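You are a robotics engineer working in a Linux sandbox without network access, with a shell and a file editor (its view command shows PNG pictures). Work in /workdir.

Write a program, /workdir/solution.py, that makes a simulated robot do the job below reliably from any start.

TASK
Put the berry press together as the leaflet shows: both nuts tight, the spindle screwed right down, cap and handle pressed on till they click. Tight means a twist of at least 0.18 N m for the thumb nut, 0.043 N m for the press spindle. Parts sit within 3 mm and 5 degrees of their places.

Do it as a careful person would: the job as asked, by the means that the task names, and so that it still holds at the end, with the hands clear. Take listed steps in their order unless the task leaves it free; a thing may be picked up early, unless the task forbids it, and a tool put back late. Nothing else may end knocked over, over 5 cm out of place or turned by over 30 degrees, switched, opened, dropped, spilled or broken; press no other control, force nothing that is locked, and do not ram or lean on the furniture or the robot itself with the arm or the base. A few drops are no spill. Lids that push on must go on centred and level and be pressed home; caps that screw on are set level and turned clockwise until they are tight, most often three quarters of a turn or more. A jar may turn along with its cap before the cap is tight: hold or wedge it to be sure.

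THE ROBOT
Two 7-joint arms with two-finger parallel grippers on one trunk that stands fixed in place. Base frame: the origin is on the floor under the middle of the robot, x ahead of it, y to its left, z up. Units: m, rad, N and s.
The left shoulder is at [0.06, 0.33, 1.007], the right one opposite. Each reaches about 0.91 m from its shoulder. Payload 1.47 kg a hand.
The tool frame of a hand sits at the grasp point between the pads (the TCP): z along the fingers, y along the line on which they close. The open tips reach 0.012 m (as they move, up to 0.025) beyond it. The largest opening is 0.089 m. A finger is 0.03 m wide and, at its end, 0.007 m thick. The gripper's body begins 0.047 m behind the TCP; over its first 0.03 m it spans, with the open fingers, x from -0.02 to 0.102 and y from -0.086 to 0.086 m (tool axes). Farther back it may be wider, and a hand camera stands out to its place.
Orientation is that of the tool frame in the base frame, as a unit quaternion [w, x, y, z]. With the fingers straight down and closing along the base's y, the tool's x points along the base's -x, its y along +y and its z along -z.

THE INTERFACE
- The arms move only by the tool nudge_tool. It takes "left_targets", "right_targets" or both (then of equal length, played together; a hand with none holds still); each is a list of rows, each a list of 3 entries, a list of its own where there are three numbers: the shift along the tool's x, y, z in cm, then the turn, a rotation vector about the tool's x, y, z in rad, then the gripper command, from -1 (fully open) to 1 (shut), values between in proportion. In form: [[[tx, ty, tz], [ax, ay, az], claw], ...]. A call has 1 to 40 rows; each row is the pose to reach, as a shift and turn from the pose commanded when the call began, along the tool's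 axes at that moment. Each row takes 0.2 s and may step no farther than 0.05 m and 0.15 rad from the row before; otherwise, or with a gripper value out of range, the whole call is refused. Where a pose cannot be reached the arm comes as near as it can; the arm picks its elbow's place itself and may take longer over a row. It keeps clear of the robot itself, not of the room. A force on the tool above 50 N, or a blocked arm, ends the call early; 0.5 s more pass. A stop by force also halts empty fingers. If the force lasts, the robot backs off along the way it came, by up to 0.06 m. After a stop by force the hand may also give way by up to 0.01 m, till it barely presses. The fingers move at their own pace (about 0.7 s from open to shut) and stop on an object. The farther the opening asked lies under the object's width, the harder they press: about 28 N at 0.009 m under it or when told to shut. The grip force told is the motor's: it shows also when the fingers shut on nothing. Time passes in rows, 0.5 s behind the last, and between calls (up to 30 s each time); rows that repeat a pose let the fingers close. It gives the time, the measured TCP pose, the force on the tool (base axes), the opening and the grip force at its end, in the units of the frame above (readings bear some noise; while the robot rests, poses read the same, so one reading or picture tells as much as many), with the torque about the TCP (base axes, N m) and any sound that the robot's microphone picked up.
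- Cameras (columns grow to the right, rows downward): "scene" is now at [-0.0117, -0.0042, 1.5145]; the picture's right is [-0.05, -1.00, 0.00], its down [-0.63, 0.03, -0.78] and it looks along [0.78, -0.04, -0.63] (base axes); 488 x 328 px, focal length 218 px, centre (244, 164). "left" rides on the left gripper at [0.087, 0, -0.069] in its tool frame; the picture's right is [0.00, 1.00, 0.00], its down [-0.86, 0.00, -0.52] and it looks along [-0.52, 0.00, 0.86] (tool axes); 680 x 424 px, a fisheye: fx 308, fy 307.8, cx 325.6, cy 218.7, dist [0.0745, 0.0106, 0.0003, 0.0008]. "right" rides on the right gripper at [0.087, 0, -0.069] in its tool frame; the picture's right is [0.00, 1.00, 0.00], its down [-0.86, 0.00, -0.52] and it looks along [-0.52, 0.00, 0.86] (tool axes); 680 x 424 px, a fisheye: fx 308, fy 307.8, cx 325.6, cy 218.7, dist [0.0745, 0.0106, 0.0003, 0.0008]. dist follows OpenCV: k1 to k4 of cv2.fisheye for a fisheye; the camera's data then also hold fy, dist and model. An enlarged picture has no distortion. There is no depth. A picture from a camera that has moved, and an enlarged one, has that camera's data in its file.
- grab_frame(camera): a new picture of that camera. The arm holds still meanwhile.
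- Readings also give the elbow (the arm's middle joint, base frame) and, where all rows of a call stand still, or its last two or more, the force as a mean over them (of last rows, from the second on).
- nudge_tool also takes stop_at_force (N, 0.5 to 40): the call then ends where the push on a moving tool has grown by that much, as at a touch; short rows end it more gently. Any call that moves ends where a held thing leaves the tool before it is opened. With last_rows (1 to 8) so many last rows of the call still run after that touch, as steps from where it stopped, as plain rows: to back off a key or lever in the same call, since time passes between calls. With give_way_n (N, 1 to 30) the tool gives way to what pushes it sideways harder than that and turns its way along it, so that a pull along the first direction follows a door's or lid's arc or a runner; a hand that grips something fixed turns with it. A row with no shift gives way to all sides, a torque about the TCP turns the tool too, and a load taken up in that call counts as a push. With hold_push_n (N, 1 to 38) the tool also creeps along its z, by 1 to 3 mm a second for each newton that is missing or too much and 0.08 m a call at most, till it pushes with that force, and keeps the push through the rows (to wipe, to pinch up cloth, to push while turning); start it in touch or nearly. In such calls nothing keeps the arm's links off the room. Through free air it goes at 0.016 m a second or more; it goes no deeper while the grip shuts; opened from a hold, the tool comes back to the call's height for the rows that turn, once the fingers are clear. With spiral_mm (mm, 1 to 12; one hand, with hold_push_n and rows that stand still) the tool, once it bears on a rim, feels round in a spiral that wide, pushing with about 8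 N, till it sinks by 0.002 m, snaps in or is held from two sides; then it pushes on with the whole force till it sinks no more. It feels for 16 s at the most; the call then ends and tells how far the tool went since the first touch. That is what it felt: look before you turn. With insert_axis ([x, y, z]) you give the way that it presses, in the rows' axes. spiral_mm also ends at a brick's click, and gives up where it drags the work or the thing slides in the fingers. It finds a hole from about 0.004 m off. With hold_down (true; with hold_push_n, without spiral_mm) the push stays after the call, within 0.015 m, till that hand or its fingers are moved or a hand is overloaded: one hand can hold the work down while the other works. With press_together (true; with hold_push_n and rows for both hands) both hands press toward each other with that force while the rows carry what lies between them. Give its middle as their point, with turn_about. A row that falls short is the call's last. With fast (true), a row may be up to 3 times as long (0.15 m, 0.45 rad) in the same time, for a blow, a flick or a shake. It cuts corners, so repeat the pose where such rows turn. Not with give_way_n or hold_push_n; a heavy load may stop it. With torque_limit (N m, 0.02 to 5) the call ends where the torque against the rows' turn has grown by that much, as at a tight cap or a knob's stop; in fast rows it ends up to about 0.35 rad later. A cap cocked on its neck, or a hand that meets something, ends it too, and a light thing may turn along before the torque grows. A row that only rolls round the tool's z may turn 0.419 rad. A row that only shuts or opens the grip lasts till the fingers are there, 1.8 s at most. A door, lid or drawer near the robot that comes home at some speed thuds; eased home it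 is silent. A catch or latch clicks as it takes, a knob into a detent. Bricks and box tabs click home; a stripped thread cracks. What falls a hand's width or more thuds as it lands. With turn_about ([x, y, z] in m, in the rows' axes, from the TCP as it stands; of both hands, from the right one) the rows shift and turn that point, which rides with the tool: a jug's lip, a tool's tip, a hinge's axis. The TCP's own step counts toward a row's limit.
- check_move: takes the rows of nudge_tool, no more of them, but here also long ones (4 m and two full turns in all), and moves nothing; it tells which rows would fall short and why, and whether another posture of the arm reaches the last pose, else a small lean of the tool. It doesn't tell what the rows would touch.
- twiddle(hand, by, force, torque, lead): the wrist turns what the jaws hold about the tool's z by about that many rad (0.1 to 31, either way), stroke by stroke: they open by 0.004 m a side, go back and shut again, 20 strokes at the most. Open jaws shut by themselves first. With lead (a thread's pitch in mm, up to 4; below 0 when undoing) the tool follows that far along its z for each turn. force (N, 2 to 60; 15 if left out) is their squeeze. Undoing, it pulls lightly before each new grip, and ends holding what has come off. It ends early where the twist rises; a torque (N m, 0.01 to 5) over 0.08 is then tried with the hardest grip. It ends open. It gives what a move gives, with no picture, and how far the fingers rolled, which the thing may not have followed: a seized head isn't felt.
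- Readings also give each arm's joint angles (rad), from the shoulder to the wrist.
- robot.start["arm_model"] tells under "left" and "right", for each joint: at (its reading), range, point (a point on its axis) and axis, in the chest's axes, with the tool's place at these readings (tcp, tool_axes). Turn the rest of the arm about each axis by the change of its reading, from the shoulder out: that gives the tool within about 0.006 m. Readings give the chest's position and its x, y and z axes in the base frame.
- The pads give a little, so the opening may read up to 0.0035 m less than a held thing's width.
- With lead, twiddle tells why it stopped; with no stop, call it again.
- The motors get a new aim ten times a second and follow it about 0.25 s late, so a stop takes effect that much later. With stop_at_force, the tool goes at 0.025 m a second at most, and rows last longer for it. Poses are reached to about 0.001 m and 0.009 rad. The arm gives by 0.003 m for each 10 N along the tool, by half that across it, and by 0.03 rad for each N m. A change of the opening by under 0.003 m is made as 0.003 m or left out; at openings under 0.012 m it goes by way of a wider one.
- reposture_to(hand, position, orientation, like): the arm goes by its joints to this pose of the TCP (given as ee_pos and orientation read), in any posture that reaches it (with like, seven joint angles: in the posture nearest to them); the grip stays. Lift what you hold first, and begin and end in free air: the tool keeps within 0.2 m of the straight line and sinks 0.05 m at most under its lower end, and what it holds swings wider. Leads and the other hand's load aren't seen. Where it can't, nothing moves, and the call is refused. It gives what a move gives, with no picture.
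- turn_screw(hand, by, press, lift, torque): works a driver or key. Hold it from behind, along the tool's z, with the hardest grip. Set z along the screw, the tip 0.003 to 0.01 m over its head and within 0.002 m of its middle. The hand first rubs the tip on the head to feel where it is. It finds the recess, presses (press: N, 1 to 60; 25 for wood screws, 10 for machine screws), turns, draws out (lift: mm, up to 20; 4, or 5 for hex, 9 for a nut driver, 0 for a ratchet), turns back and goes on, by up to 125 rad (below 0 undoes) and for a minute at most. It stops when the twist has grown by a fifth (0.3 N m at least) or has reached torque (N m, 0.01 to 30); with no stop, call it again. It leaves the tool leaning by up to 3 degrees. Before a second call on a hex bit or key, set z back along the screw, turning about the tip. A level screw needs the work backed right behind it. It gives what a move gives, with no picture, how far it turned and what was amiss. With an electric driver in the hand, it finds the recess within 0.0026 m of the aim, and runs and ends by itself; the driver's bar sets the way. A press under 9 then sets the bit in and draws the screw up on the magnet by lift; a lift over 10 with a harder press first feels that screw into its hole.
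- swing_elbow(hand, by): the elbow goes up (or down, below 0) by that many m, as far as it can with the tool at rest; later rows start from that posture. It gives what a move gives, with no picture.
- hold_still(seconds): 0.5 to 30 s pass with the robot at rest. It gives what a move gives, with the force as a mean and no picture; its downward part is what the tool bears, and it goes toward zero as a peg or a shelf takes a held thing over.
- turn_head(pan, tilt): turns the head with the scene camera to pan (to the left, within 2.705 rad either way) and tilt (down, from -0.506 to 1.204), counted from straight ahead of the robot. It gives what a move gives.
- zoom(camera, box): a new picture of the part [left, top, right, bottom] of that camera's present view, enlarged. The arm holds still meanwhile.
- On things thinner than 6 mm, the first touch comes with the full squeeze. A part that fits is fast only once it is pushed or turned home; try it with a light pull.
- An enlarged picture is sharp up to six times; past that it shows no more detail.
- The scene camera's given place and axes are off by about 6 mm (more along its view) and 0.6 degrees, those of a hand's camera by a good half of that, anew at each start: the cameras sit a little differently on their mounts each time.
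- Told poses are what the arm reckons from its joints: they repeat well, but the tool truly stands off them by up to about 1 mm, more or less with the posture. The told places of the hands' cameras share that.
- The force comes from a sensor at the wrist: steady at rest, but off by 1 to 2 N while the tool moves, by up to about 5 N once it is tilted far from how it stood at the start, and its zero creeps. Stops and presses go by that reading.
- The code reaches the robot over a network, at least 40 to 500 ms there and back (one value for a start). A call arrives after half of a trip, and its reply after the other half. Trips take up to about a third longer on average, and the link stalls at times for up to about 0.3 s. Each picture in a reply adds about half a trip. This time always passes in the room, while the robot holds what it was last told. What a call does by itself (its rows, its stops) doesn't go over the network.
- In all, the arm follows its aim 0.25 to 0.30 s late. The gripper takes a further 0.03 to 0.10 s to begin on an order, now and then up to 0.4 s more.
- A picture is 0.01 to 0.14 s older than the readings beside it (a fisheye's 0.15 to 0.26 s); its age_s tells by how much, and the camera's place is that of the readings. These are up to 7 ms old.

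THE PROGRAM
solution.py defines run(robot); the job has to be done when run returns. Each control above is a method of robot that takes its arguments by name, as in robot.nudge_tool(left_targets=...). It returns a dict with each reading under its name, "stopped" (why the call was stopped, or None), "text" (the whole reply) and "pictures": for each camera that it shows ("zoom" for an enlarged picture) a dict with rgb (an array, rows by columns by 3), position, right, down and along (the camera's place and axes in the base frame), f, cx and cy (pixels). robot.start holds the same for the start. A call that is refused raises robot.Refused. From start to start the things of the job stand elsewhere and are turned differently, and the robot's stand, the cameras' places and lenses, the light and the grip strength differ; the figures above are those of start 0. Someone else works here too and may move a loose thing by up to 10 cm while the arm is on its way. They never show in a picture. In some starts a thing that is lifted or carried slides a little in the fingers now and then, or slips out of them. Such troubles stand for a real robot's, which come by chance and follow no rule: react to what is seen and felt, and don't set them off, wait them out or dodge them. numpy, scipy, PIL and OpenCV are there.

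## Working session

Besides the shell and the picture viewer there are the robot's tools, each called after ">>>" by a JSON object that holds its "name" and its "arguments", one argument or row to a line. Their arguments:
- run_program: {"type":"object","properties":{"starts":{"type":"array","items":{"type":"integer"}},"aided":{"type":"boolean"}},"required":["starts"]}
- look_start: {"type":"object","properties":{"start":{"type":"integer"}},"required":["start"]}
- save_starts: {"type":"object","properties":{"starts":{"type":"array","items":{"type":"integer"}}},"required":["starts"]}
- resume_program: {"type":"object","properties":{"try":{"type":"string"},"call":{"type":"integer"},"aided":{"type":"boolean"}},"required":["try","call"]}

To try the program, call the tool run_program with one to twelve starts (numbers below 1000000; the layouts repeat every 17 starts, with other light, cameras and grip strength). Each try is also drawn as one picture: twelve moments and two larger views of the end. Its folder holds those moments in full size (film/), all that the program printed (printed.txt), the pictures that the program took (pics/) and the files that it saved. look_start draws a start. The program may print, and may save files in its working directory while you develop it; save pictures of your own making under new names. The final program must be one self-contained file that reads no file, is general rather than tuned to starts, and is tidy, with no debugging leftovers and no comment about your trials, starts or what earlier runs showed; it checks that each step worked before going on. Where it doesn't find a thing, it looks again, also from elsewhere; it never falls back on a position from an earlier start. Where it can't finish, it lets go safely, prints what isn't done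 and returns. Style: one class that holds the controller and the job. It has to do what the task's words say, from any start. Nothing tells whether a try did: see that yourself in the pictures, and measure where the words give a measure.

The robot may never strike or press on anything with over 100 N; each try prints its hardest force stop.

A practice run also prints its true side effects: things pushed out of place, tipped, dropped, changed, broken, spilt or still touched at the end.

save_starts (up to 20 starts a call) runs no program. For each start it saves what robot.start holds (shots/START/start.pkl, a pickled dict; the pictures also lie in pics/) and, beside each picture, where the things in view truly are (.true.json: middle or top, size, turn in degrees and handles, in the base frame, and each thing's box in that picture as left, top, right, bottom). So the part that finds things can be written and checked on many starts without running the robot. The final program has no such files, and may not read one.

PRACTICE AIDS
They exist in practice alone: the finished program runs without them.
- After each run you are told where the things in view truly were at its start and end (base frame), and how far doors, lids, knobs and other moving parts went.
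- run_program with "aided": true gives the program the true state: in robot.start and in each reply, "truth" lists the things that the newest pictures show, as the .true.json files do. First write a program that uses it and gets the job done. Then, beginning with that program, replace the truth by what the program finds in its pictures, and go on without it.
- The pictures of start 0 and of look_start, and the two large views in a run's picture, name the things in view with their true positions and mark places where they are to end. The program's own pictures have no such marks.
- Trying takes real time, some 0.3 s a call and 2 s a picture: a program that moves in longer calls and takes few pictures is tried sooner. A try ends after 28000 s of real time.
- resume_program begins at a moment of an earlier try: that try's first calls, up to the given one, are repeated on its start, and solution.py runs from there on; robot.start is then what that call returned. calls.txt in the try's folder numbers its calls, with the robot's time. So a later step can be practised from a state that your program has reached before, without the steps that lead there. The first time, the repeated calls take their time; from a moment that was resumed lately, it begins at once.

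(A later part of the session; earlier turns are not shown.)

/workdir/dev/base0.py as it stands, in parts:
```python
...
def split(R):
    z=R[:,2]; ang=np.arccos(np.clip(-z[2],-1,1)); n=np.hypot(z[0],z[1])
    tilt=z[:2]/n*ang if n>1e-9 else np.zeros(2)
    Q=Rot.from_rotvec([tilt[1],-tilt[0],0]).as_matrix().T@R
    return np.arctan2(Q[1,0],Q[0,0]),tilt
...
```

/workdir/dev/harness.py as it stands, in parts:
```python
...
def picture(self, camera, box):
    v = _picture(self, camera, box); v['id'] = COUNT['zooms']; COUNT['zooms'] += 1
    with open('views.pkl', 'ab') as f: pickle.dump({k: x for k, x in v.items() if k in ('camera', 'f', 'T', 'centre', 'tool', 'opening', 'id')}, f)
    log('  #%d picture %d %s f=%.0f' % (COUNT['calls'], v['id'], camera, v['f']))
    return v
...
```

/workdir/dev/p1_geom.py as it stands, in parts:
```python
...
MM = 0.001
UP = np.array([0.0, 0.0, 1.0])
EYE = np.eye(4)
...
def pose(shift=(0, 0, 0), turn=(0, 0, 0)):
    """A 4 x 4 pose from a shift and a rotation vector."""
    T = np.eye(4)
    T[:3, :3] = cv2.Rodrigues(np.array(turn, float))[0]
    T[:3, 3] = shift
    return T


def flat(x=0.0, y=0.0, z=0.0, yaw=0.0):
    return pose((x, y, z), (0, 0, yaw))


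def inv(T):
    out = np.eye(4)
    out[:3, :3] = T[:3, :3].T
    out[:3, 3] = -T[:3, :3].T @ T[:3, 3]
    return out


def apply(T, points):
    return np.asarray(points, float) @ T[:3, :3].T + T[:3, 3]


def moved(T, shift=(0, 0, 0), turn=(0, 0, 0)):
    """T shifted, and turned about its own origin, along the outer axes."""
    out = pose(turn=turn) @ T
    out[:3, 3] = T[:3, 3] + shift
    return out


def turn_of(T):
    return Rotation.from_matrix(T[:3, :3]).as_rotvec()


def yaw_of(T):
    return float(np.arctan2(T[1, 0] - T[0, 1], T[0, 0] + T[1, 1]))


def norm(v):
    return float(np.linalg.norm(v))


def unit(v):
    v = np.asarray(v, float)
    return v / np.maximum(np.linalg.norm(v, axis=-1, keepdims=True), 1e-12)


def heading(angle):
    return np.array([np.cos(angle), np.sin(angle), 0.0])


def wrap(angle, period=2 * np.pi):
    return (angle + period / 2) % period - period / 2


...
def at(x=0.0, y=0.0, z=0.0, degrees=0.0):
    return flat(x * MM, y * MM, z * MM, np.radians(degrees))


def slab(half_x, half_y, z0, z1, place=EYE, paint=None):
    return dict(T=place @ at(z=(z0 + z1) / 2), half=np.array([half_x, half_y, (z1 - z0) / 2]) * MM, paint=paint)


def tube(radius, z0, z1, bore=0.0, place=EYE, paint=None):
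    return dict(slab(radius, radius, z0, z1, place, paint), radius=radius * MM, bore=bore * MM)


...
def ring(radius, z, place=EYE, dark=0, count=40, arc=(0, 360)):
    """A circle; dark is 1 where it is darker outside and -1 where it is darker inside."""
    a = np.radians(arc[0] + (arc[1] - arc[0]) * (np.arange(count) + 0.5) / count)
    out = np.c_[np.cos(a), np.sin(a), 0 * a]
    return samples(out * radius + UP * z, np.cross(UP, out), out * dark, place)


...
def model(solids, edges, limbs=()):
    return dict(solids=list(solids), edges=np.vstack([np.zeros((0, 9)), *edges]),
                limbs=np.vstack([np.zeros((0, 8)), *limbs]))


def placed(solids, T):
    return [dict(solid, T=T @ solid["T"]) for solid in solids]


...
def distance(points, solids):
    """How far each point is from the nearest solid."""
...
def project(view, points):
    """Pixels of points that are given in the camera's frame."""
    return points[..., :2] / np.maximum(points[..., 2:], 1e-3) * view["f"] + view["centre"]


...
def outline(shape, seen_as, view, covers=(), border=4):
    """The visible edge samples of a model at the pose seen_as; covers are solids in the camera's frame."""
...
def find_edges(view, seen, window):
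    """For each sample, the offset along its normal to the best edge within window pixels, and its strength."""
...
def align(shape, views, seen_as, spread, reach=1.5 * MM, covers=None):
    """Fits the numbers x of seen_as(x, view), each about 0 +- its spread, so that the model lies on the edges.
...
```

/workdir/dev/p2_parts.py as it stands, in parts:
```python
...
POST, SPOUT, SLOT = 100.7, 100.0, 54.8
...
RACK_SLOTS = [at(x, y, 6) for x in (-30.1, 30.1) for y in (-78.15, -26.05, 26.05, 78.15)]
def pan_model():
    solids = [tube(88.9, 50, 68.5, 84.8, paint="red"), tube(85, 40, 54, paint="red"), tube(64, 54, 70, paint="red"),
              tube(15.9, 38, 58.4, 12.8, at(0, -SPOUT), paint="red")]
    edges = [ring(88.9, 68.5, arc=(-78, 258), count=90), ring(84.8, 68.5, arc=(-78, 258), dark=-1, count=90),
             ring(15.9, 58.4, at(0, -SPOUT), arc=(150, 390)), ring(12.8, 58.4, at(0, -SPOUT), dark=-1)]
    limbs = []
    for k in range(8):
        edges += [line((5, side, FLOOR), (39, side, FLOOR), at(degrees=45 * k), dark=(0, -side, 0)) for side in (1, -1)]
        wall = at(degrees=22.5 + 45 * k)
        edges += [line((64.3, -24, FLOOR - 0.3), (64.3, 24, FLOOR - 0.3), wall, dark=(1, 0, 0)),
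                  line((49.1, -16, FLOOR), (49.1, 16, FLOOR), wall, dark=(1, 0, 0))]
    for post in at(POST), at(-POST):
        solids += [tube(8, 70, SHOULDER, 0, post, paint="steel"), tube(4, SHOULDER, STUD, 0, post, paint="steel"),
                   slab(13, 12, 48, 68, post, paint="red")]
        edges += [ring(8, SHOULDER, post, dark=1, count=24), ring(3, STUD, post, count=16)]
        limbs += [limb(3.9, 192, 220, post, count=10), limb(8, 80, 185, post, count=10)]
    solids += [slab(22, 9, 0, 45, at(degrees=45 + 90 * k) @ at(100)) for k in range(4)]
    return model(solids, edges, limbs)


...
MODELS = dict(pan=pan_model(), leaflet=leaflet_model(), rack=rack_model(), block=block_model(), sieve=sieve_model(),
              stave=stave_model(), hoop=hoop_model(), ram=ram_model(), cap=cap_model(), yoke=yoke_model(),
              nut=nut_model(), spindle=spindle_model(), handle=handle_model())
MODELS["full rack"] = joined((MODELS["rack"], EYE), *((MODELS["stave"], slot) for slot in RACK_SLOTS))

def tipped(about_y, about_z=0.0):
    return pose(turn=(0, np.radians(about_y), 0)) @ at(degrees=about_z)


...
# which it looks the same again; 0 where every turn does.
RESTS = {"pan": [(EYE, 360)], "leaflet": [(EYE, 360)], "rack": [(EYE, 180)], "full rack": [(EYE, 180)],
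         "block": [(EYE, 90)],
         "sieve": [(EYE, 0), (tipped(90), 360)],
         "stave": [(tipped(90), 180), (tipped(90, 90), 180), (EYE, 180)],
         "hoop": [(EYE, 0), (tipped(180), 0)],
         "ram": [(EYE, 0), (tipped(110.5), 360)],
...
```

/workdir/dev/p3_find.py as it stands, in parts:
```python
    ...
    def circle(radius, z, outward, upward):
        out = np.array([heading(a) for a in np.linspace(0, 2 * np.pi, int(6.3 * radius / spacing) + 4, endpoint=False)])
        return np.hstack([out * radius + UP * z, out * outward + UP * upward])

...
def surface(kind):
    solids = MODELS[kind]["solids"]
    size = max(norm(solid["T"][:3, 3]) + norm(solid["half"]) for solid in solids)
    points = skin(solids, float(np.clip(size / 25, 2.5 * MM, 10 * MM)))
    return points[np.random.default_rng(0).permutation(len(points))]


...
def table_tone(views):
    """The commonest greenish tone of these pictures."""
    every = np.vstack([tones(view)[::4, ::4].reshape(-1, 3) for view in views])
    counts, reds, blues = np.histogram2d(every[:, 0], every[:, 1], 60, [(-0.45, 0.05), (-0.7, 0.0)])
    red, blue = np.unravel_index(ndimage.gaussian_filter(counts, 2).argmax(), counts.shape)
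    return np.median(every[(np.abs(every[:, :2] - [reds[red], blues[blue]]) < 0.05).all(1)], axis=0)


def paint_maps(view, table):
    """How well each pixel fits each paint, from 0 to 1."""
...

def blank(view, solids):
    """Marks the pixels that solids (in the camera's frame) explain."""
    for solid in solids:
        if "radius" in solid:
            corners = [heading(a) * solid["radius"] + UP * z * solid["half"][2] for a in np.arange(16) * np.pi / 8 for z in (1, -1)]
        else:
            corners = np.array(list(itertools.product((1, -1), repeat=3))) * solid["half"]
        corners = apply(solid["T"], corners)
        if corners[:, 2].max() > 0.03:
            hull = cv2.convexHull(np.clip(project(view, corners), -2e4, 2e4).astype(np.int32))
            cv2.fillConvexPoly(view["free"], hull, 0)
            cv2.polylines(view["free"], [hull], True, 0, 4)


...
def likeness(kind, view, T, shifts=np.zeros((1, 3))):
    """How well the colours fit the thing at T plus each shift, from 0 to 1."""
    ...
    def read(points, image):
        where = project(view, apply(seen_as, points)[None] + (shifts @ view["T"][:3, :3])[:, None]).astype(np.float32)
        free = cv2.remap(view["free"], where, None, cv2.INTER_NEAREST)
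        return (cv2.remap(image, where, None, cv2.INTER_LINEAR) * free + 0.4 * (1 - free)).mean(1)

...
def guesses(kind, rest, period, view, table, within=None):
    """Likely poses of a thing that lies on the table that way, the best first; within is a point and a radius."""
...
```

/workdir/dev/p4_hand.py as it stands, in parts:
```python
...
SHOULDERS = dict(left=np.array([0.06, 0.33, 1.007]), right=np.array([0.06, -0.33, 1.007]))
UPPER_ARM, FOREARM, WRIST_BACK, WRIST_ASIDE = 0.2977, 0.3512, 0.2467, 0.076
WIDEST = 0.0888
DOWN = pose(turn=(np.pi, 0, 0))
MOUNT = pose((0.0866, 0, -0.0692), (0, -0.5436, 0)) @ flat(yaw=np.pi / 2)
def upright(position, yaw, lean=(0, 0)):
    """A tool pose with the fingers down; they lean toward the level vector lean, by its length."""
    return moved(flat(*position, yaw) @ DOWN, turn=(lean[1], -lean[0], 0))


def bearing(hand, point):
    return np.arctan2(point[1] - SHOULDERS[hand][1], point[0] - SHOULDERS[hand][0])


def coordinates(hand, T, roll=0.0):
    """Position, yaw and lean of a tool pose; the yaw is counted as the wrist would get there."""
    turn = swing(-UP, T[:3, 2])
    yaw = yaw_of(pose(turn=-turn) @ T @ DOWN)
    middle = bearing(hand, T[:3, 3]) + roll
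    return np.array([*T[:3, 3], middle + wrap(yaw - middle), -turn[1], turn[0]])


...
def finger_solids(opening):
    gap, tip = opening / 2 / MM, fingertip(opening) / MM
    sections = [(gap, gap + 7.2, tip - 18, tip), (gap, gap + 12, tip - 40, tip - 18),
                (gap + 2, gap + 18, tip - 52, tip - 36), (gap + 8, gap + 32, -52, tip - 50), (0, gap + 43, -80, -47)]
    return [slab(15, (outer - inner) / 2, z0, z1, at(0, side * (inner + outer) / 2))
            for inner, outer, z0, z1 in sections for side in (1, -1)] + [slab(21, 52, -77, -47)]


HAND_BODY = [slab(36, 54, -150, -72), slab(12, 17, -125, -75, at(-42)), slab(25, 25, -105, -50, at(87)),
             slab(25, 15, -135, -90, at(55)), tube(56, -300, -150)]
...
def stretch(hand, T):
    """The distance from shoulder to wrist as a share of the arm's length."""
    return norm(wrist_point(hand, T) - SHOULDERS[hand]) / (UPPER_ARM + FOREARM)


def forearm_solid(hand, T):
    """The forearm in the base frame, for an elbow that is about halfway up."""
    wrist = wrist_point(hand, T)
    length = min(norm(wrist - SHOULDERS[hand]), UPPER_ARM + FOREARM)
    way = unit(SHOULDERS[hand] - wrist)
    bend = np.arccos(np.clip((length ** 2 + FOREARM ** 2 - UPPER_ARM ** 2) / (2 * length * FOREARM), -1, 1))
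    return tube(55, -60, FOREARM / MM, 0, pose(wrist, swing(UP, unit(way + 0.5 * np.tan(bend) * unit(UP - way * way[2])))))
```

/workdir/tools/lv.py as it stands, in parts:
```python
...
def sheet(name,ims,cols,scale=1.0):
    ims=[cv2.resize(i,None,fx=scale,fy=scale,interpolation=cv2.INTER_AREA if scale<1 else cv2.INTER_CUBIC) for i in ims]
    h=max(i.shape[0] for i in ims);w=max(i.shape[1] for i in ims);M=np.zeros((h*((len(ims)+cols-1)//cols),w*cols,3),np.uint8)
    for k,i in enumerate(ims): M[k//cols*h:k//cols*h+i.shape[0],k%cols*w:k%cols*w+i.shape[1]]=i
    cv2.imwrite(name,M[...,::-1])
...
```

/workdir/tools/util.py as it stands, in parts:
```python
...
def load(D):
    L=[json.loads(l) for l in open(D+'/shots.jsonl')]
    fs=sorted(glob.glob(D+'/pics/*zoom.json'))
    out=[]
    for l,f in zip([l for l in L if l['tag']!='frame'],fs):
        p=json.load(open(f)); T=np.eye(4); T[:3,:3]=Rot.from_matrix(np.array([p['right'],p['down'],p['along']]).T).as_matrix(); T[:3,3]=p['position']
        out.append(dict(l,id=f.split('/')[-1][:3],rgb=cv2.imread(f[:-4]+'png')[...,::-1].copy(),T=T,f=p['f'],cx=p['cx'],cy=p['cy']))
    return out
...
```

View /workdir/v/a.png

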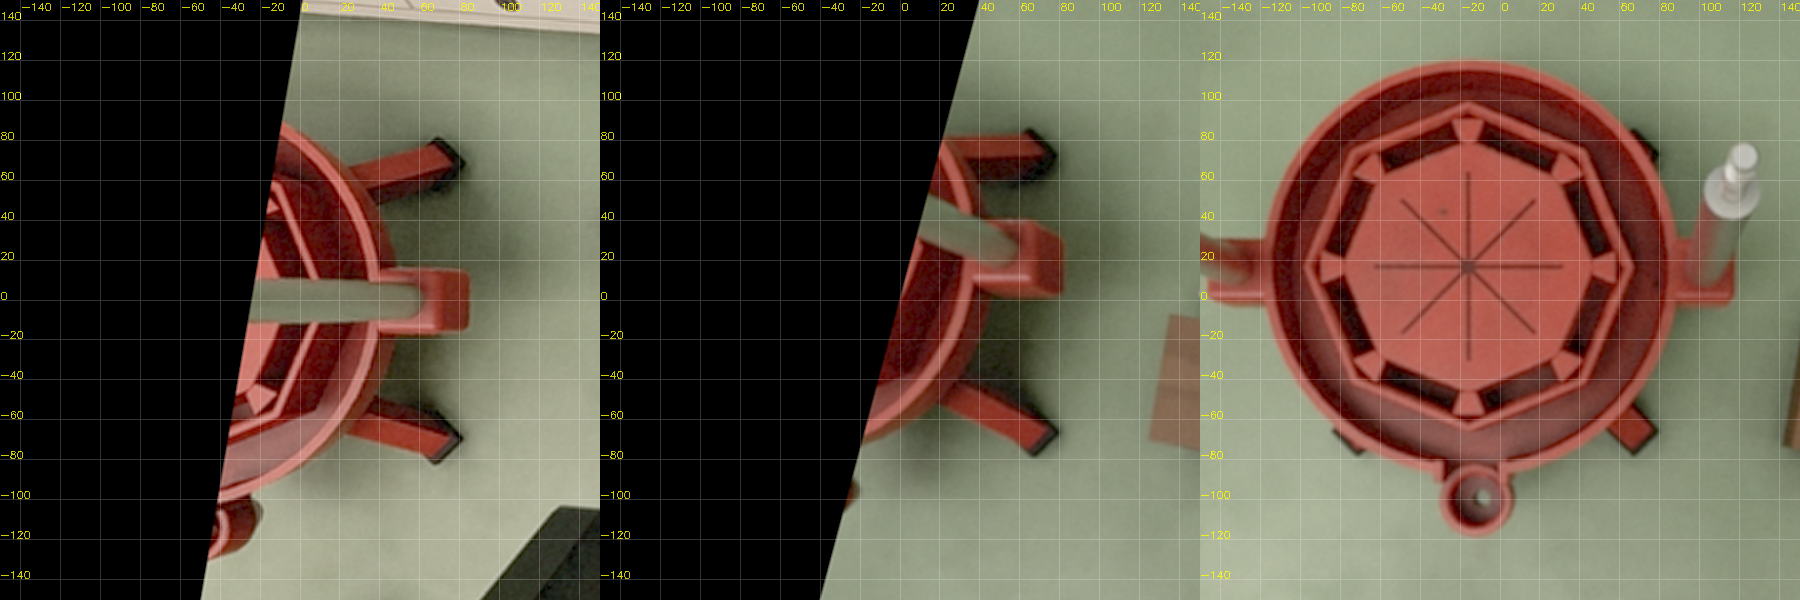

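```bash
cd /workdir; python3 - <<'E'
import pickle
s=pickle.load(open('shots/0/start.pkl','rb'))
print({k:v for k,v in s['pictures']['left'].items() if k!='rgb'})
s=open('dev/p2_parts.py').read()
s=s.replace("slab(22, 9, 0, 45, at(degrees=45 + 90 * k) @ at(100))","slab(20, 8.5, 0, 40, at(degrees=45 + 90 * k) @ at(87))")
s+='''

def kind_of(name):
    return name.rstrip(" 0123456789")


def turned(T, period, step=15):
    """The poses that look like T, for a thing that repeats after period degrees about its own z."""
    return np.array([T @ at(degrees=degrees) for degrees in range(0, 360, period or step)])


SYMMETRY = dict(sieve=0, stave=180, hoop=0, ram=0, cap=0, yoke=180, nut=60, spindle=0, handle=180)

# Where the fingers may take a part: the spot (they close along its y), its width there, how deep (mm beyond the
# TCP) the spot lies between the pads, and whether the part can be fitted with that grip.
HOLDS = dict(sieve=[(at(z=33.6), 16, 15, True), (at(z=6.5), 22, 18, False)],
             stave=[(at(z=83, degrees=90), 10, 10, True), (at(z=78), 34, 12, False)],
             hoop=[(at(0, 50.6, 24), 4.8, 18.5, True)],
             ram=[(at(z=88), 32.6, 12, True), (at(z=45), 32.6, 12, False)],
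             cap=[(at(z=6), 39.1, 19.3, True)],
             yoke=[(at(z=12), 40, 14.5, True), (at(42, 0, 10), 23.6, 16, False), (at(68, 0, 10), 23.6, 16, False)],
             nut=[(at(z=11), 28, 17.5, True)],
             spindle=[(at(z=55), 25, 18, True), (at(z=30), 11.5, 18, False),
                      (at(z=36) @ pose(turn=(np.pi / 2, 0, 0)), 72.1, 12, False)],
             handle=[(at(z=8), 24, 18.5, True)])
'''
open('dev/p2_parts.py','w').write(s)
E
cat >> dev/p4_hand.py <<'E'


def backed(T, length):
    """The tool drawn back along its fingers."""
    return moved(T, -length * T[:3, 2])


def drawn_in(hand, T, most=0.975):
    """The pose moved toward the shoulder, on the level, until the arm reaches it."""
    for _ in range(60):
        if stretch(hand, T) <= most:
            break
        T = moved(T, -0.005 * heading(bearing(hand, T[:3, 3])))
    return T


def strain(hand, poses, table):
    """How awkward each of a stack of tool poses is for the arm; infinite where it won't do."""
    place, across, along = poses[:, :3, 3], poses[:, :3, 0], poses[:, :3, 2]
    lean = np.arccos(np.clip(-along[:, 2], -1, 1))
    inward = SHOULDERS[hand] - place + WRIST_BACK * along
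    outward = -unit(inward - along * (inward * along).sum(1, keepdims=True))
    level = unit((place - SHOULDERS[hand]) * [1, 1, 0])
    ahead = level + (along - UP) * (level * along).sum(1, keepdims=True) / np.minimum(along[:, 2:] - 1, -0.1)
    roll = np.arccos(np.clip((across * ahead).sum(1), -1, 1))
    reach = np.max([np.linalg.norm(inward + WRIST_ASIDE * outward - UP * rise, axis=1) for rise in (0, 0.04)], axis=0)
    reach /= UPPER_ARM + FOREARM
    camera = place[:, 2] + 0.112 * across[:, 2] - 0.05 * along[:, 2]
    cost = lean + 0.08 * roll ** 2 + 8 * np.maximum(reach - 0.93, 0)
    return np.where((lean < 1.1) & (roll < 2.5) & (reach < 0.988) & (camera > table + 0.012), cost, np.inf)


@functools.cache
def grips(kind, final):
    """Grips on a part: the tool's pose in the part's frame, the width held, and a cost."""
    found = []
    for number, (spot, width, depth, fits) in enumerate(HOLDS[kind]):
        if final:
            found += [(turn @ DOWN @ at(z=-depth), width * MM, 0.0) for turn in (spot, spot @ at(degrees=180)) if fits]
            continue
        for degrees, side in itertools.product(range(-180, 180, 10), (0, 180)):
            for aside, deep in (0, depth), (0, 19), (6, 16), (-6, 16), (10, 18.5), (-10, 18.5):
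                found.append((spot @ tipped(degrees, side) @ DOWN @ at(-aside, 0, -deep), width * MM,
                              0.5 * number + 0.02 * abs(aside) + 0.02 * (deep - depth)))
    return found
E
cat > dev/p5_robot.py <<'E'


class BerryPress:
    """Drives both arms and puts the berry press together.

    A step that goes wrong raises RuntimeError; the part is then looked for and the step is tried again."""

    def __init__(self, robot):
        self.robot = robot
        self.reading = dict(robot.start)
        self.lens = {hand: {key: robot.start["pictures"][hand][key] for key in ("f", "cx", "cy", "dist")} for hand in SHOULDERS}
        self.aim = {hand: self.tool(hand) for hand in SHOULDERS}
        self.gap = {hand: WIDEST for hand in SHOULDERS}
        self.mount = {hand: MOUNT for hand in SHOULDERS}
        self.hand = None        # the hand at work; the other one is parked
        self.load = None        # the part in that hand, and its pose in the tool's frame
        self.tone = {}          # the table's colour in each camera
        self.table = None       # the height of the table's top
        self.top = None         # its outline
        self.things = {}        # the poses of all that stands on it
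        self.fitted = []        # the parts that sit in the press

    # ------------------------------------------------------------ moving

    def call(self, control, **arguments):
        reply = getattr(self.robot, control)(**arguments)
        self.reading.update(reply)
        return reply

    def tool(self, hand=None):
        w, x, y, z = self.reading[(hand or self.hand) + "_orientation"]
        return pose(self.reading[(hand or self.hand) + "_ee_pos"], Rotation.from_quat([x, y, z, w]).as_rotvec())

    def opening(self):
        return self.reading[self.hand + "_opening"]

    def route(self, ways, step, turn_step=0.14, dwell=1):
        """The tool's poses on straight lines from its aim through the given poses."""
        roll = self.reading[self.hand + "_joint angles"][6] * (1 if self.hand == "left" else -1)
        here, poses = coordinates(self.hand, self.aim[self.hand], roll), []
        for way in ways:
            there = coordinates(self.hand, way)
            change = there - here
            count = int(max(norm(change[:3]) / step, np.hypot(change[3], norm(change[4:])) / turn_step)) + 1
            poses += [upright(c[:3], c[3], c[4:]) for c in np.linspace(here, there, count + 1)[1:]] + [way] * dwell
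            here = there
        return poses

    def rows(self, poses):
        claw = float(np.clip(1 - 2 * self.gap[self.hand] / WIDEST, -1, 1))
        steps = [inv(self.aim[self.hand]) @ T for T in poses]
        return {self.hand + "_targets": [[(step[:3, 3] * 100).tolist(), turn_of(step).tolist(), claw] for step in steps]}

    def play(self, poses, **options):
        """Runs the poses as rows; gives the reason for a stop, or None."""
        for first in range(0, len(poses), 40):
            part = poses[first:first + 40]
            stopped = self.call("nudge_tool", **self.rows(part), **options)["stopped"]
            error = inv(part[-1]) @ self.tool()
            strayed = norm(error[:3, 3]) > 2.5 * MM or norm(turn_of(error)) > 0.02
            self.aim[self.hand] = self.tool() if stopped or strayed or "hold_push_n" in options else part[-1]
            if stopped:
                return stopped
        return None

    def move(self, *ways, step=0.045):
        stopped = self.play(self.route(ways, step))
        if stopped:
            raise RuntimeError(stopped)

    def feel(self, goal, force, step=0.004):
        """Moves toward the goal until something is touched; gives whether it was."""
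        stopped = self.play(self.route([goal], step, dwell=0), stop_at_force=force)
        if stopped and "as was asked" not in stopped:
            raise RuntimeError(stopped)
        return bool(stopped)

    def set_fingers(self, gap):
        self.gap[self.hand] = min(gap, WIDEST)
        self.play([self.aim[self.hand]] * 2)

    def use(self, hand):
        """Parks the hand at work, if it is another one, and goes on with this one."""
        if self.hand not in (None, hand):
            self.park()
        self.hand = hand

    def park(self):
        self.travel(upright(SHOULDERS[self.hand] * [1, 1.4, 1] + [0.36, 0, 0.09], 0.0))

    # ------------------------------------------------------------ keeping clear

    def cloud(self, *without):
        """Points on all the things, but for those named and the one in the hand."""
        without += (self.load[0],) if self.load else ()
        return np.vstack([np.zeros((0, 3))] + [apply(T, surface(kind_of(name))[:, :3])
                                               for name, T in self.things.items() if name not in without])

    def clearance(self, hand, T, opening, cloud, carried=()):
        """The least room between the hand at T (with the solids that it carries) and the cloud or the table."""
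        fingers = finger_solids(opening)
        solids = placed([*fingers, *HAND_BODY, *carried], T) + [forearm_solid(hand, T)]
        room = min(map(lowest, solids)) - self.table if self.table else np.inf
        for solid in solids:
            near = cloud[np.abs(cloud - solid["T"][:3, 3]).max(1) < norm(solid["half"]) + 0.03]
            if len(near):
                room = min(room, distance(near, [solid]).min())
        return room

    def travel(self, goal):
        """Goes to the goal by the lowest way that is clear."""
        hand, start, cloud = self.hand, self.aim[self.hand], self.cloud()
        carried = placed(MODELS[kind_of(self.load[0])]["solids"], self.load[1]) if self.load else []
        opening = self.opening() if self.load else max(self.opening(), self.gap[hand])
        ends = [self.clearance(hand, T, opening, cloud, carried) for T in (start, goal)]
        best = None
        for height in np.arange(min(start[2, 3], goal[2, 3]), max(1.17, start[2, 3] + 0.01), 0.035):
            ways = [drawn_in(hand, moved(T, UP * (height - T[2, 3]))) for T in (start, goal) if height > T[2, 3] + MM]
            ways.append(goal)
            spare = np.inf
            for T in self.route(ways, 0.02, 0.2, dwell=0):
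                need = min([0.025] + [max(room, 0) + 0.25 * norm(T[:2, 3] - end[:2, 3]) + 0.03 * norm(turn_of(inv(end) @ T))
                                      - 1.5 * MM for room, end in zip(ends, (start, goal))])
                spare = min(spare, self.clearance(hand, T, opening, cloud, carried) - need)
                if best and spare <= best[0]:
                    break
            else:
                best = spare, ways
            if best[0] >= 0:
                break
        self.move(*best[1])

    # ------------------------------------------------------------ looking

    def picture(self, camera, box):
        shot = self.call("zoom", camera=camera, box=[int(round(edge)) for edge in box])["pictures"]["zoom"]
        axes = Rotation.from_matrix(np.array([shot["right"], shot["down"], shot["along"]]).T)
        view = dict(camera=camera, rgb=np.asarray(shot["rgb"]), f=shot["f"], T=pose(shot["position"], axes.as_rotvec()),
                    centre=np.array([shot["cx"], shot["cy"]]) - 0.5, fingers=[])
        view["soft"] = cv2.GaussianBlur(view["rgb"].astype(np.float32), (0, 0), 0.8)
        if camera in SHOULDERS:
            view["tool"] = view["T"] @ inv(MOUNT)
            view["tool"][:3, 3] = self.reading[camera + "_ee_pos"]
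            view["T"] = view["tool"] @ self.mount[camera]
            view["fingers"] = placed(finger_solids(self.opening()), inv(self.mount[camera]))
        return view

    def look_at(self, points, margin=0.01):
        """An enlarged picture from the working hand that takes in the points."""
        seen, lens = apply(inv(self.tool() @ self.mount[self.hand]), points), self.lens[self.hand]
        angle = np.arctan2(np.hypot(seen[:, 0], seen[:, 1]), seen[:, 2])[:, None]
        bent = angle * (1 + sum(k * angle ** (2 * n + 2) for n, k in enumerate(lens["dist"])))
        pixels = np.clip(unit(seen[:, :2]) * bent * lens["f"] + [lens["cx"], lens["cy"]], (70, 0), (590, 424))
        middle, size = (pixels.max(0) + pixels.min(0)) / 2, np.ptp(pixels, axis=0).max() / 2
        size = max(size + margin * lens["f"] / np.linalg.norm(seen, axis=1).mean(), 60)
        half = np.minimum(size, np.minimum(middle, (680, 424) - middle).clip(20))
        return self.picture(self.hand, np.clip([*(middle - half), *(middle + half)], 0, [680, 424, 680, 424]))

    def points_of(self, name):
        return apply(self.things[name], surface(kind_of(name))[:200, :3])

    def covers(self, view, *without):
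        """The solids that may hide something in a view, in its camera's frame."""
        solids = list(view["fingers"])
        for name, T in self.things.items():
            seen_as = inv(view["T"]) @ T
            if name not in without:
                solids += [solid for solid in placed(MODELS[kind_of(name)]["solids"], seen_as) if in_sight(view, solid)]
        return solids

    def prepare(self, view, *without):
        """Sorts the pixels by paint, and marks those that the known things explain."""
        if "maps" not in view:
            view["maps"] = paint_maps(view, self.tone[view["camera"]])
        view["free"] = np.ones(view["rgb"].shape[:2], np.float32)
        blank(view, self.covers(view, *without))

    def fit(self, name, T, views, reach, lift=1.5 * MM, tilt=0.004, spin=0.1, without=()):
        """The pose near T at which the thing's edges fit the views, and how much of its outline was found."""
        covers = {id(view): self.covers(view, name, *without) for view in views}
        x, support = align(MODELS[kind_of(name)], views, lambda x, view: inv(view["T"]) @ moved(T, x[:3], x[3:]),
                           [reach, reach, lift, tilt, tilt, spin], reach, lambda view: covers[id(view)])
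        return moved(T, x[:3], x[3:]), support

    def search(self, name, views, rests, within=None, table=None):
        """The best place for the thing on the table that one of the views shows: its merit and its pose."""
        kind, found = kind_of(name), []
        for view in views:
            self.prepare(view, name)
            for rest, period in rests:
                found += [(score, T, view) for score, T in guesses(kind, rest, period, view, table or self.table, within)[:3]]
        best = 0.0, None
        reach = max(4 * MM, 0.09 * np.abs(surface(kind)[:, :2]).max())
        for _, T, view in sorted(found, key=lambda guess: -guess[0])[:8]:
            T, support = self.fit(name, T, [view], reach, lift=3 * MM if table is None else 0.015)
            best = max(best, (support * likeness(kind, view, T)[0], T), key=lambda guess: guess[0])
        return best

    # ------------------------------------------------------------ getting to know the table

    def sweep(self, hand, x=0.56):
        """Pictures from high over this hand's half of the table."""
        self.use(hand)
        self.gap[hand], views = WIDEST, []
        for y in 0.42, 0.12:
            self.travel(upright((x, np.sign(SHOULDERS[hand][1]) * y, 1.09), 0.0, (0.45, 0)))
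            views.append(self.picture(hand, (121, 0, 531, 290)))
        self.tone.setdefault(hand, table_tone(views))
        return views

    def find_pan(self, views):
        found = []
        for height in 0.74, 0.70, 0.78, 0.66, 0.82:
            found.append(self.search("pan", views, RESTS["pan"], table=height))
            if found[-1][0] > 0.45:
                break
        merit, T = max(found, key=lambda guess: guess[0])
        if merit < 0.3:
            raise RuntimeError("the pan was not found")
        spout = [sum(likeness("spout", view, turn)[0] for view in views) for turn in turned(T, 180)]
        self.things["pan"], self.table = turned(T, 180)[np.argmax(spout)], T[2, 3]

    def find_leaflet(self, views):
        """The leaflet stands in the way of the arms and shows pictures of the parts, so it has to be known."""
        for view in views:
            self.prepare(view, "leaflet")
        shifts, found = np.mgrid[-0.3:0.3:0.012, -0.4:0.4:0.012, 0:1].reshape(3, -1).T, []
        for yaw in np.arange(-0.7, 0.7, 0.05):
            T = flat(0.85, 0, self.table, yaw)
            scores = sum(likeness("leaflet", view, T, shifts) for view in views)
            found.append((scores.max(), moved(T, shifts[scores.argmax()])))
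        fits = [self.fit("leaflet", T, views, 0.025) for _, T in sorted(found, key=lambda guess: -guess[0])[:4]]
        T, support = max(fits, key=lambda fit: fit[1])
        self.things["leaflet"] = self.fit("leaflet", T, views, 0.008)[0]

    def find_top(self, views):
        spots = np.mgrid[0.2:1.1:0.01, -0.9:0.9:0.01, self.table:self.table + 0.5].reshape(3, -1).T
        bare = np.zeros(len(spots), bool)
        for view in views:
            where = project(view, apply(inv(view["T"]), spots))[None].astype(np.float32)
            bare |= cv2.remap(cv2.blur(view["maps"]["table"], (9, 9)), where, None, cv2.INTER_NEAREST)[0] > 0.9
        pieces, _ = ndimage.label(bare.reshape(90, 180))
        self.top = spatial.ConvexHull(spots[pieces.ravel() == np.bincount(pieces[pieces > 0]).argmax(), :2]).equations

    def inside_top(self, points):
        """How far inside the table's edge each point lies."""
        return -(np.asarray(points)[..., :2] @ self.top[:, :2].T + self.top[:, 2]).max(-1)

    def find_things(self, views):
        for name in "full rack", "block", "yoke", "hoop", "ram", "cap", "handle", "nut 1", "nut 2", "sieve", "spindle":
            if name in self.things or name == "full rack" and "rack" in self.things:
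                continue
            merit, T = self.search(name, views, RESTS[kind_of(name)][:1])
            if merit > 0.3 and name == "full rack":
                self.things["rack"] = T
                self.things.update({f"stave {number + 1}": T @ slot for number, slot in enumerate(RACK_SLOTS)})
            elif merit > 0.3:
                self.things[name] = T

    def survey(self):
        self.call("turn_head", pan=0.0, tilt=0.85)
        self.hand = "right"
        self.park()
        views = self.sweep("left") + self.sweep("right")
        self.find_pan(views)
        self.find_top(views)
        self.find_leaflet(views[1::2])
        self.find_things(views)
        return views
E
python3 - <<'E'
s=open('/workdir/dev/p3_find.py').read()
s=s.replace('''def blank(view, solids):''','''def in_sight(view, solid):
    centre, size = solid["T"][:3, 3], norm(solid["half"])
    if centre[2] < size + 0.01:
        return centre[2] > -size and norm(centre) < 3 * size + 0.05
    half = np.array(view["rgb"].shape[1::-1]) / 2
    return (np.abs(project(view, centre) - half) < half + 2 * size * view["f"] / (centre[2] - size)).all()


def blank(view, solids):''')
open('/workdir/dev/p3_find.py','w').write(s)
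s=open('/workdir/dev/p2_parts.py').read()
s=s.replace('''MODELS["full rack"] =''','''MODELS["spout"] = model([tube(15.9, 38, 58.4, 0, at(0, -SPOUT - 3), paint="red")], [])
MODELS["full rack"] =''')
open('/workdir/dev/p2_parts.py','w').write(s)
s=open('/workdir/dev/harness.py').read()
s=s.replace("'tool', 'opening', 'id')","'tool', 'fingers', 'id')")
open('/workdir/dev/harness.py','w').write(s)
E
cat > tools/off.py <<'E'
# offline access to the program
import sys,time,json; sys.path.insert(0,'/workdir/tools')
from lv import *
PARTS=sorted(glob.glob('/workdir/dev/p[0-9]*.py'))
exec(compile(''.join(open(p).read() for p in PARTS),'/tmp/prog.py','exec')); open('/tmp/prog.py','w').write(''.join(open(p).read() for p in PARTS))
def show(T): return '[%.1f %.1f %.1f yaw %.1f tilt %.1f]' % (*(T[:3, 3] * 1000), np.degrees(yaw_of(T)), np.degrees(np.arccos(np.clip(T[2, 2], -1, 1))))
def rel(T): return '[%.2f %.2f %.2f | %.2f %.2f %.2f]' % (*(T[:3, 3] * 1000), *np.degrees(turn_of(T)))
def truth(s):
    th={}
    for f in glob.glob(f'/workdir/shots/{s%17}/pics/*.true.json'):
        for t in json.load(open(f))['things']: th[(t['name'],*t['centre'][:2])]=t
    out=[]
    for t in th.values():
        k=t['name'].split()[-1]; T=flat(*t['centre'][:2],0.74,np.radians(t['yaw']))
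        if k=='pan': T=T@at(0,13.5)
        if k=='stave': T=T@at(0,0,6,90)
        if k!='spindle': out.append((k,T))
    return out
class Fake:
    Refused=ValueError
    def __init__(s,n=0): s.start=pickle.load(open(f'/workdir/shots/{n%17}/start.pkl','rb'))
def lviews(D,ids=None):
    V=views(D,ids)
    for v in V:
        if 'fingers' not in v: v['fingers']=placed(finger_solids(v['opening']),inv(MOUNT)) if 'opening' in v else []
    return V
def overlay(b,v,name,T,gain=1.6,size=500,pad=25,without=()):
    s=outline(MODELS[kind_of(name)],inv(v['T'])@T,v,b.covers(v,name,*without)); im=(255*(v['rgb']/255.)**(1/gain)).astype(np.uint8)
    if len(s['index'])<4: return cv2.resize(im,(size,size))
    off,st=find_edges(v,s,3.0); px=s['pixels']; lo=np.maximum(px.min(0)-pad,0).astype(int); hi=np.minimum(px.max(0)+pad,680).astype(int)
    im=im[lo[1]:hi[1],lo[0]:hi[0]]; k=size/max(im.shape[:2]); im=cv2.resize(im,None,fx=k,fy=k,interpolation=cv2.INTER_CUBIC)
    for p,o,t in zip((px-lo+0.5)*k-0.5,off,st): cv2.circle(im,(int(p[0]*8),int(p[1]*8)),9,(0,255,255) if abs(o)<1.5 and t>0.4 else (255,0,255),-1,cv2.LINE_AA,3)
    return im
E
cat > tools/det.py <<'E'
from off import *
for r in sys.argv[1:]:
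    s=int(r.split('start')[1]); V=lviews(r,[1,2,3,4] if '011' in r else [0,1,2,3]); tr=truth(s); b=BerryPress(Fake(s)); t=time.time()
    if '011' in r: V=[V[1],V[0],V[3],V[2]]
    b.tone={h:table_tone([v for v in V if v['camera']==h]) for h in SHOULDERS}
    S=BerryPress.search; M={}
    def search(name,*a,**k):
        m,T=S(b,name,*a,**k); M[name]=m; return m,T
    b.search=search
    b.find_pan(V); b.find_top(V); b.find_leaflet(V[1::2]); b.find_things(V)
    out=[]
    for n,T in b.things.items():
        e=[(norm(U[:2,3]-T[:2,3]),np.degrees(wrap(yaw_of(U)-yaw_of(T)))) for k,U in tr if k==kind_of(n)]
        if e and (min(e)[0]>0.013 or n=='pan' and abs(min(e)[1])>3): out.append('BAD %s %.0f %.0f'%(n,min(e)[0]*1000,min(e)[1]))
    print(s,'t %.0f'%(time.time()-t),len(b.things),'z %.3f'%b.table,'leaf',show(b.things['leaflet']),'%.2f'%b.fit('leaflet',b.things['leaflet'],V[1::2],0.008)[1],' '.join('%s %.2f'%(k[:6],m) for k,m in M.items()),out,'edge %.2f'%(0.5-b.inside_top([0.5,0])))
    pickle.dump(dict(things=b.things,top=b.top,table=b.table),open(f'/workdir/v/world{s%17}.pkl','wb'))
E
python3 tools/det.py runs/011_start22 runs/011_start24 runs/011_start25 runs/011_start26  > /tmp/d1.txt 2>&1 & python3 tools/det.py runs/011_start28 runs/011_start31 runs/011_start33 runs/011_start34 > /tmp/d2.txt 2>&1; wait; cat /tmp/d1.txt /tmp/d2.txt
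```

```text
{'position': array([0.2313, 0.6367, 1.1168]), 'right': array([-3.4e-03,  1.0e+00,  3.0e-04]), 'down': array([0.8562, 0.0028, 0.5167]), 'along': array([ 0.5167,  0.002 , -0.8562]), 'f': 308.0, 'cx': 325.6, 'cy': 218.7, 'fy': 307.8, 'dist': array([0.0745, 0.0106, 0.0003, 0.0008]), 'model': 'fisheye', 'age_s': 0.224}
Traceback (most recent call last):
  File "/workdir/tools/det.py", line 10, in <module>
    b.find_pan(V); b.find_top(V); b.find_leaflet(V[1::2]); b.find_things(V)
                   ~~~~~~~~~~^^^
  File "/tmp/prog.py", line 953, in find_top
    pieces, _ = ndimage.label(bare.reshape(90, 180))
                              ~~~~~~~~~~~~^^^^^^^^^
ValueError: cannot reshape array of size 16380 into shape (90,180)
Traceback (most recent call last):
  File "/workdir/tools/det.py", line 10, in <module>
    b.find_pan(V); b.find_top(V); b.find_leaflet(V[1::2]); b.find_things(V)
    ~~~~~~~~~~^^^
  File "/tmp/prog.py", line 930, in find_pan
    raise RuntimeError("the pan was not found")
RuntimeError: the pan was not found
```

```bash
cd /workdir; python3 - <<'E'
s=open('/workdir/dev/p5_robot.py').read()
s=s.replace('''        spots = np.mgrid[0.2:1.1:0.01, -0.9:0.9:0.01, self.table:self.table + 0.5].reshape(3, -1).T
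        bare = np.zeros(len(spots), bool)
        for view in views:
            where = project(view, apply(inv(view["T"]), spots))[None].astype(np.float32)
            bare |= cv2.remap(cv2.blur(view["maps"]["table"], (9, 9)), where, None, cv2.INTER_NEAREST)[0] > 0.9
        pieces, _ = ndimage.label(bare.reshape(90, 180))
        self.top = spatial.ConvexHull(spots[pieces.ravel() == np.bincount(pieces[pieces > 0]).argmax(), :2]).equations
''','''        spots = np.mgrid[0.2:1.1:0.01, -0.9:0.9:0.01, 0:1].T[0] + UP * self.table
        bare = np.zeros(spots.shape[:2], bool)
        for view in views:
            where = project(view, apply(inv(view["T"]), spots)).astype(np.float32)
            bare |= cv2.remap(cv2.blur(view["maps"]["table"], (9, 9)), where, None, cv2.INTER_NEAREST) > 0.9
        pieces, _ = ndimage.label(bare)
        self.top = spatial.ConvexHull(spots[pieces == np.bincount(pieces[bare]).argmax(), :2]).equations
''')
open('/workdir/dev/p5_robot.py','w').write(s)
E
cat > /tmp/t.py <<'E'
import sys; sys.path.insert(0,'/workdir/tools')
from off import *
V=lviews('runs/011_start28',[1,2,3,4]); b=BerryPress(Fake(28)); b.tone={h:table_tone([v for v in V if v['camera']==h]) for h in SHOULDERS}; print(b.tone)
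P=[T for k,T in truth(28) if k=='pan'][0]; ims=[]
for v in V[::2]:
    b.prepare(v); print([(round(s,2),show(T)) for s,T in guesses('pan',EYE,360,v,0.74)[:4]])
    T,s=b.fit('pan',P,[v],0.01,lift=0.01); print(show(P),show(T),s,likeness('pan',v,T)); ims.append(overlay(b,v,'pan',T))
    ims.append(v['rgb'])
sheet('v/a.png',ims,4,0.7)
E
python3 /tmp/t.py
```

```text
{'left': array([ 0.0419, -0.1241,  5.1783], dtype=float32), 'right': array([-0.1661, -0.2996,  4.8348], dtype=float32)}
[]
[634.5 30.0 740.0 yaw -90.0 tilt 0.0] [632.1 32.0 737.8 yaw -90.1 tilt 0.4] 0.8976473106958841 [0.4129]
[(np.float64(0.6), '[641.9 11.3 740.0 yaw 170.5 tilt 0.0]'), (np.float64(0.59), '[626.6 30.9 740.0 yaw -170.5 tilt 0.0]'), (np.float64(0.59), '[628.7 31.5 740.0 yaw -161.1 tilt 0.0]'), (np.float64(0.55), '[629.9 31.5 740.0 yaw 161.1 tilt 0.0]')]
[634.5 30.0 740.0 yaw -90.0 tilt 0.0] [631.6 35.2 733.6 yaw -90.1 tilt 0.2] 0.8921703886861434 [0.5947]
```

View /workdir/v/a.png

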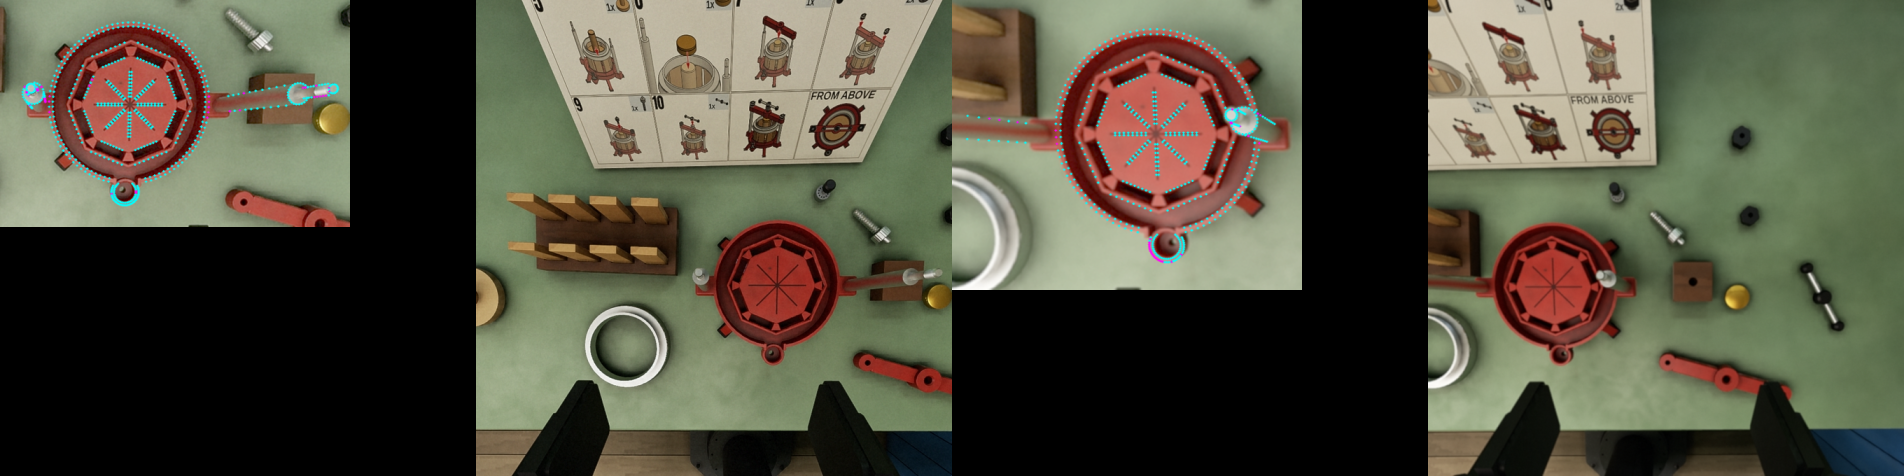

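```bash
cd /workdir; python3 - <<'E'
s=open('/workdir/dev/p3_find.py').read()
s=s.replace('''    counts, reds, blues = np.histogram2d(every[:, 0], every[:, 1], 60, [(-0.45, 0.05), (-0.7, 0.0)])
''','''    every = every[every[:, 0] + every[:, 1] < -0.25]
    counts, reds, blues = np.histogram2d(every[:, 0], every[:, 1], 60, [(-0.45, 0.02), (-0.7, -0.1)])
''')
open('/workdir/dev/p3_find.py','w').write(s)
s=open('/workdir/dev/p2_parts.py').read()
s=s.replace('''MODELS["spout"] =''','''MODELS["bowl"] = model(MODELS["pan"]["solids"][:3], [ring(88.9, 68.5, count=90), ring(84.8, 68.5, dark=-1, count=90)])
MODELS["spout"] =''')
s=s.replace('''RESTS = {"pan": [(EYE, 360)], "leaflet": [(EYE, 360)], "rack"''','''RESTS = {"rack"''')
open('/workdir/dev/p2_parts.py','w').write(s)
s=open('/workdir/dev/p5_robot.py').read()
a=s.index('    def find_pan'); b=s.index('    def find_leaflet')
s=s[:a]+'''    def find_pan(self, views):
        """The bowl gives the pan's middle; the posts give its turn, and the spout which way round it is."""
        self.things.pop("pan", None)
        for height in [self.table] if self.table else [0.74, 0.71, 0.77, 0.68, 0.80]:
            merit, bowl, view = self.search("bowl", views, [(EYE, 0)], table=height)
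            if merit > 0.25:
                fits = [self.fit("pan", bowl @ at(degrees=degrees), [view], 6 * MM, 0.01) for degrees in range(0, 180, 5)]
                T, support = max(fits, key=lambda fit: fit[1])
                if support > 0.6:
                    spout = [sum(likeness("spout", view, turn)[0] for view in views) for turn in turned(T, 180)]
                    self.things["pan"], self.table = turned(T, 180)[np.argmax(spout)], self.table or T[2, 3]
                    return
        raise RuntimeError("the pan was not found")

'''+s[b:]
s=s.replace('best = 0.0, None\n','best = 0.0, None, None\n').replace('likeness(kind, view, T)[0], T), key','likeness(kind, view, T)[0], T, view), key').replace('its merit and its pose."""','its merit, its pose and that view."""').replace('merit, T = self.search(name, views, RESTS','merit, T, _ = self.search(name, views, RESTS')
open('/workdir/dev/p5_robot.py','w').write(s)
E
sed -i 's/m,T=S(b,name,\*a,\*\*k); M\[name\]=m; return m,T/r=S(b,name,*a,**k); M[name]=r[0]; return r/' tools/det.py
python3 tools/det.py runs/011_start22 runs/011_start24 runs/011_start25 runs/011_start26  > /tmp/d1.txt 2>&1 & python3 tools/det.py runs/011_start28 runs/011_start31 runs/011_start33 runs/011_start34 > /tmp/d2.txt 2>&1; wait; cat /tmp/d1.txt /tmp/d2.txt
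```

```text
22 t 16 21 z 0.744 leaf [879.6 34.3 745.2 yaw 1.1 tilt 0.0] 0.67 bowl 0.36 full r 0.56 block 0.76 yoke 0.86 hoop 0.50 ram 0.79 cap 0.82 handle 0.55 nut 1 0.60 nut 2 0.63 sieve 0.61 spindl 0.43 [] edge 0.39
24 t 14 21 z 0.737 leaf [719.6 1.0 734.3 yaw 0.7 tilt 0.3] 0.84 bowl 0.53 full r 0.72 block 0.66 yoke 0.81 hoop 0.42 ram 0.85 cap 0.73 handle 0.59 nut 1 0.66 nut 2 0.62 sieve 0.46 spindl 0.46 [] edge 0.33
25 t 12 21 z 0.741 leaf [795.4 -40.7 740.2 yaw 6.9 tilt 0.1] 0.89 bowl 0.57 full r 0.68 block 0.72 yoke 0.72 hoop 0.51 ram 0.72 cap 0.80 handle 0.52 nut 1 0.64 nut 2 0.67 sieve 0.68 spindl 0.46 [] edge 0.33
26 t 11 21 z 0.735 leaf [810.0 -39.9 733.9 yaw -1.7 tilt 0.0] 0.77 bowl 0.62 full r 0.62 block 0.63 yoke 0.65 hoop 0.49 ram 0.76 cap 0.79 handle 0.35 nut 1 0.64 nut 2 0.52 sieve 0.73 spindl 0.38 [] edge 0.35
28 t 14 21 z 0.734 leaf [824.4 98.9 735.7 yaw 0.8 tilt 0.0] 0.78 bowl 0.60 full r 0.62 block 0.76 yoke 0.58 hoop 0.50 ram 0.80 cap 0.86 handle 0.57 nut 1 0.76 nut 2 0.64 sieve 0.70 spindl 0.44 [] edge 0.39
31 t 14 21 z 0.740 leaf [938.2 75.1 741.5 yaw 0.6 tilt 0.0] 0.87 bowl 0.37 full r 0.56 block 0.79 yoke 0.79 hoop 0.52 ram 0.67 cap 0.89 handle 0.62 nut 1 0.74 nut 2 0.65 sieve 0.53 spindl 0.46 [] edge 0.44
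33 t 11 21 z 0.734 leaf [831.9 41.8 730.3 yaw -2.6 tilt 0.2] 0.98 bowl 0.62 full r 0.56 block 0.73 yoke 0.81 hoop 0.51 ram 0.79 cap 0.89 handle 0.61 nut 1 0.63 nut 2 0.63 sieve 0.70 spindl 0.43 [] edge 0.35
34 t 14 21 z 0.745 leaf [860.8 118.2 740.0 yaw 10.4 tilt 0.1] 0.87 bowl 0.54 full r 0.57 block 0.75 yoke 0.78 hoop 0.62 ram 0.69 cap 0.87 handle 0.57 nut 1 0.70 nut 2 0.68 sieve 0.52 spindl 0.48 [] edge 0.39
```

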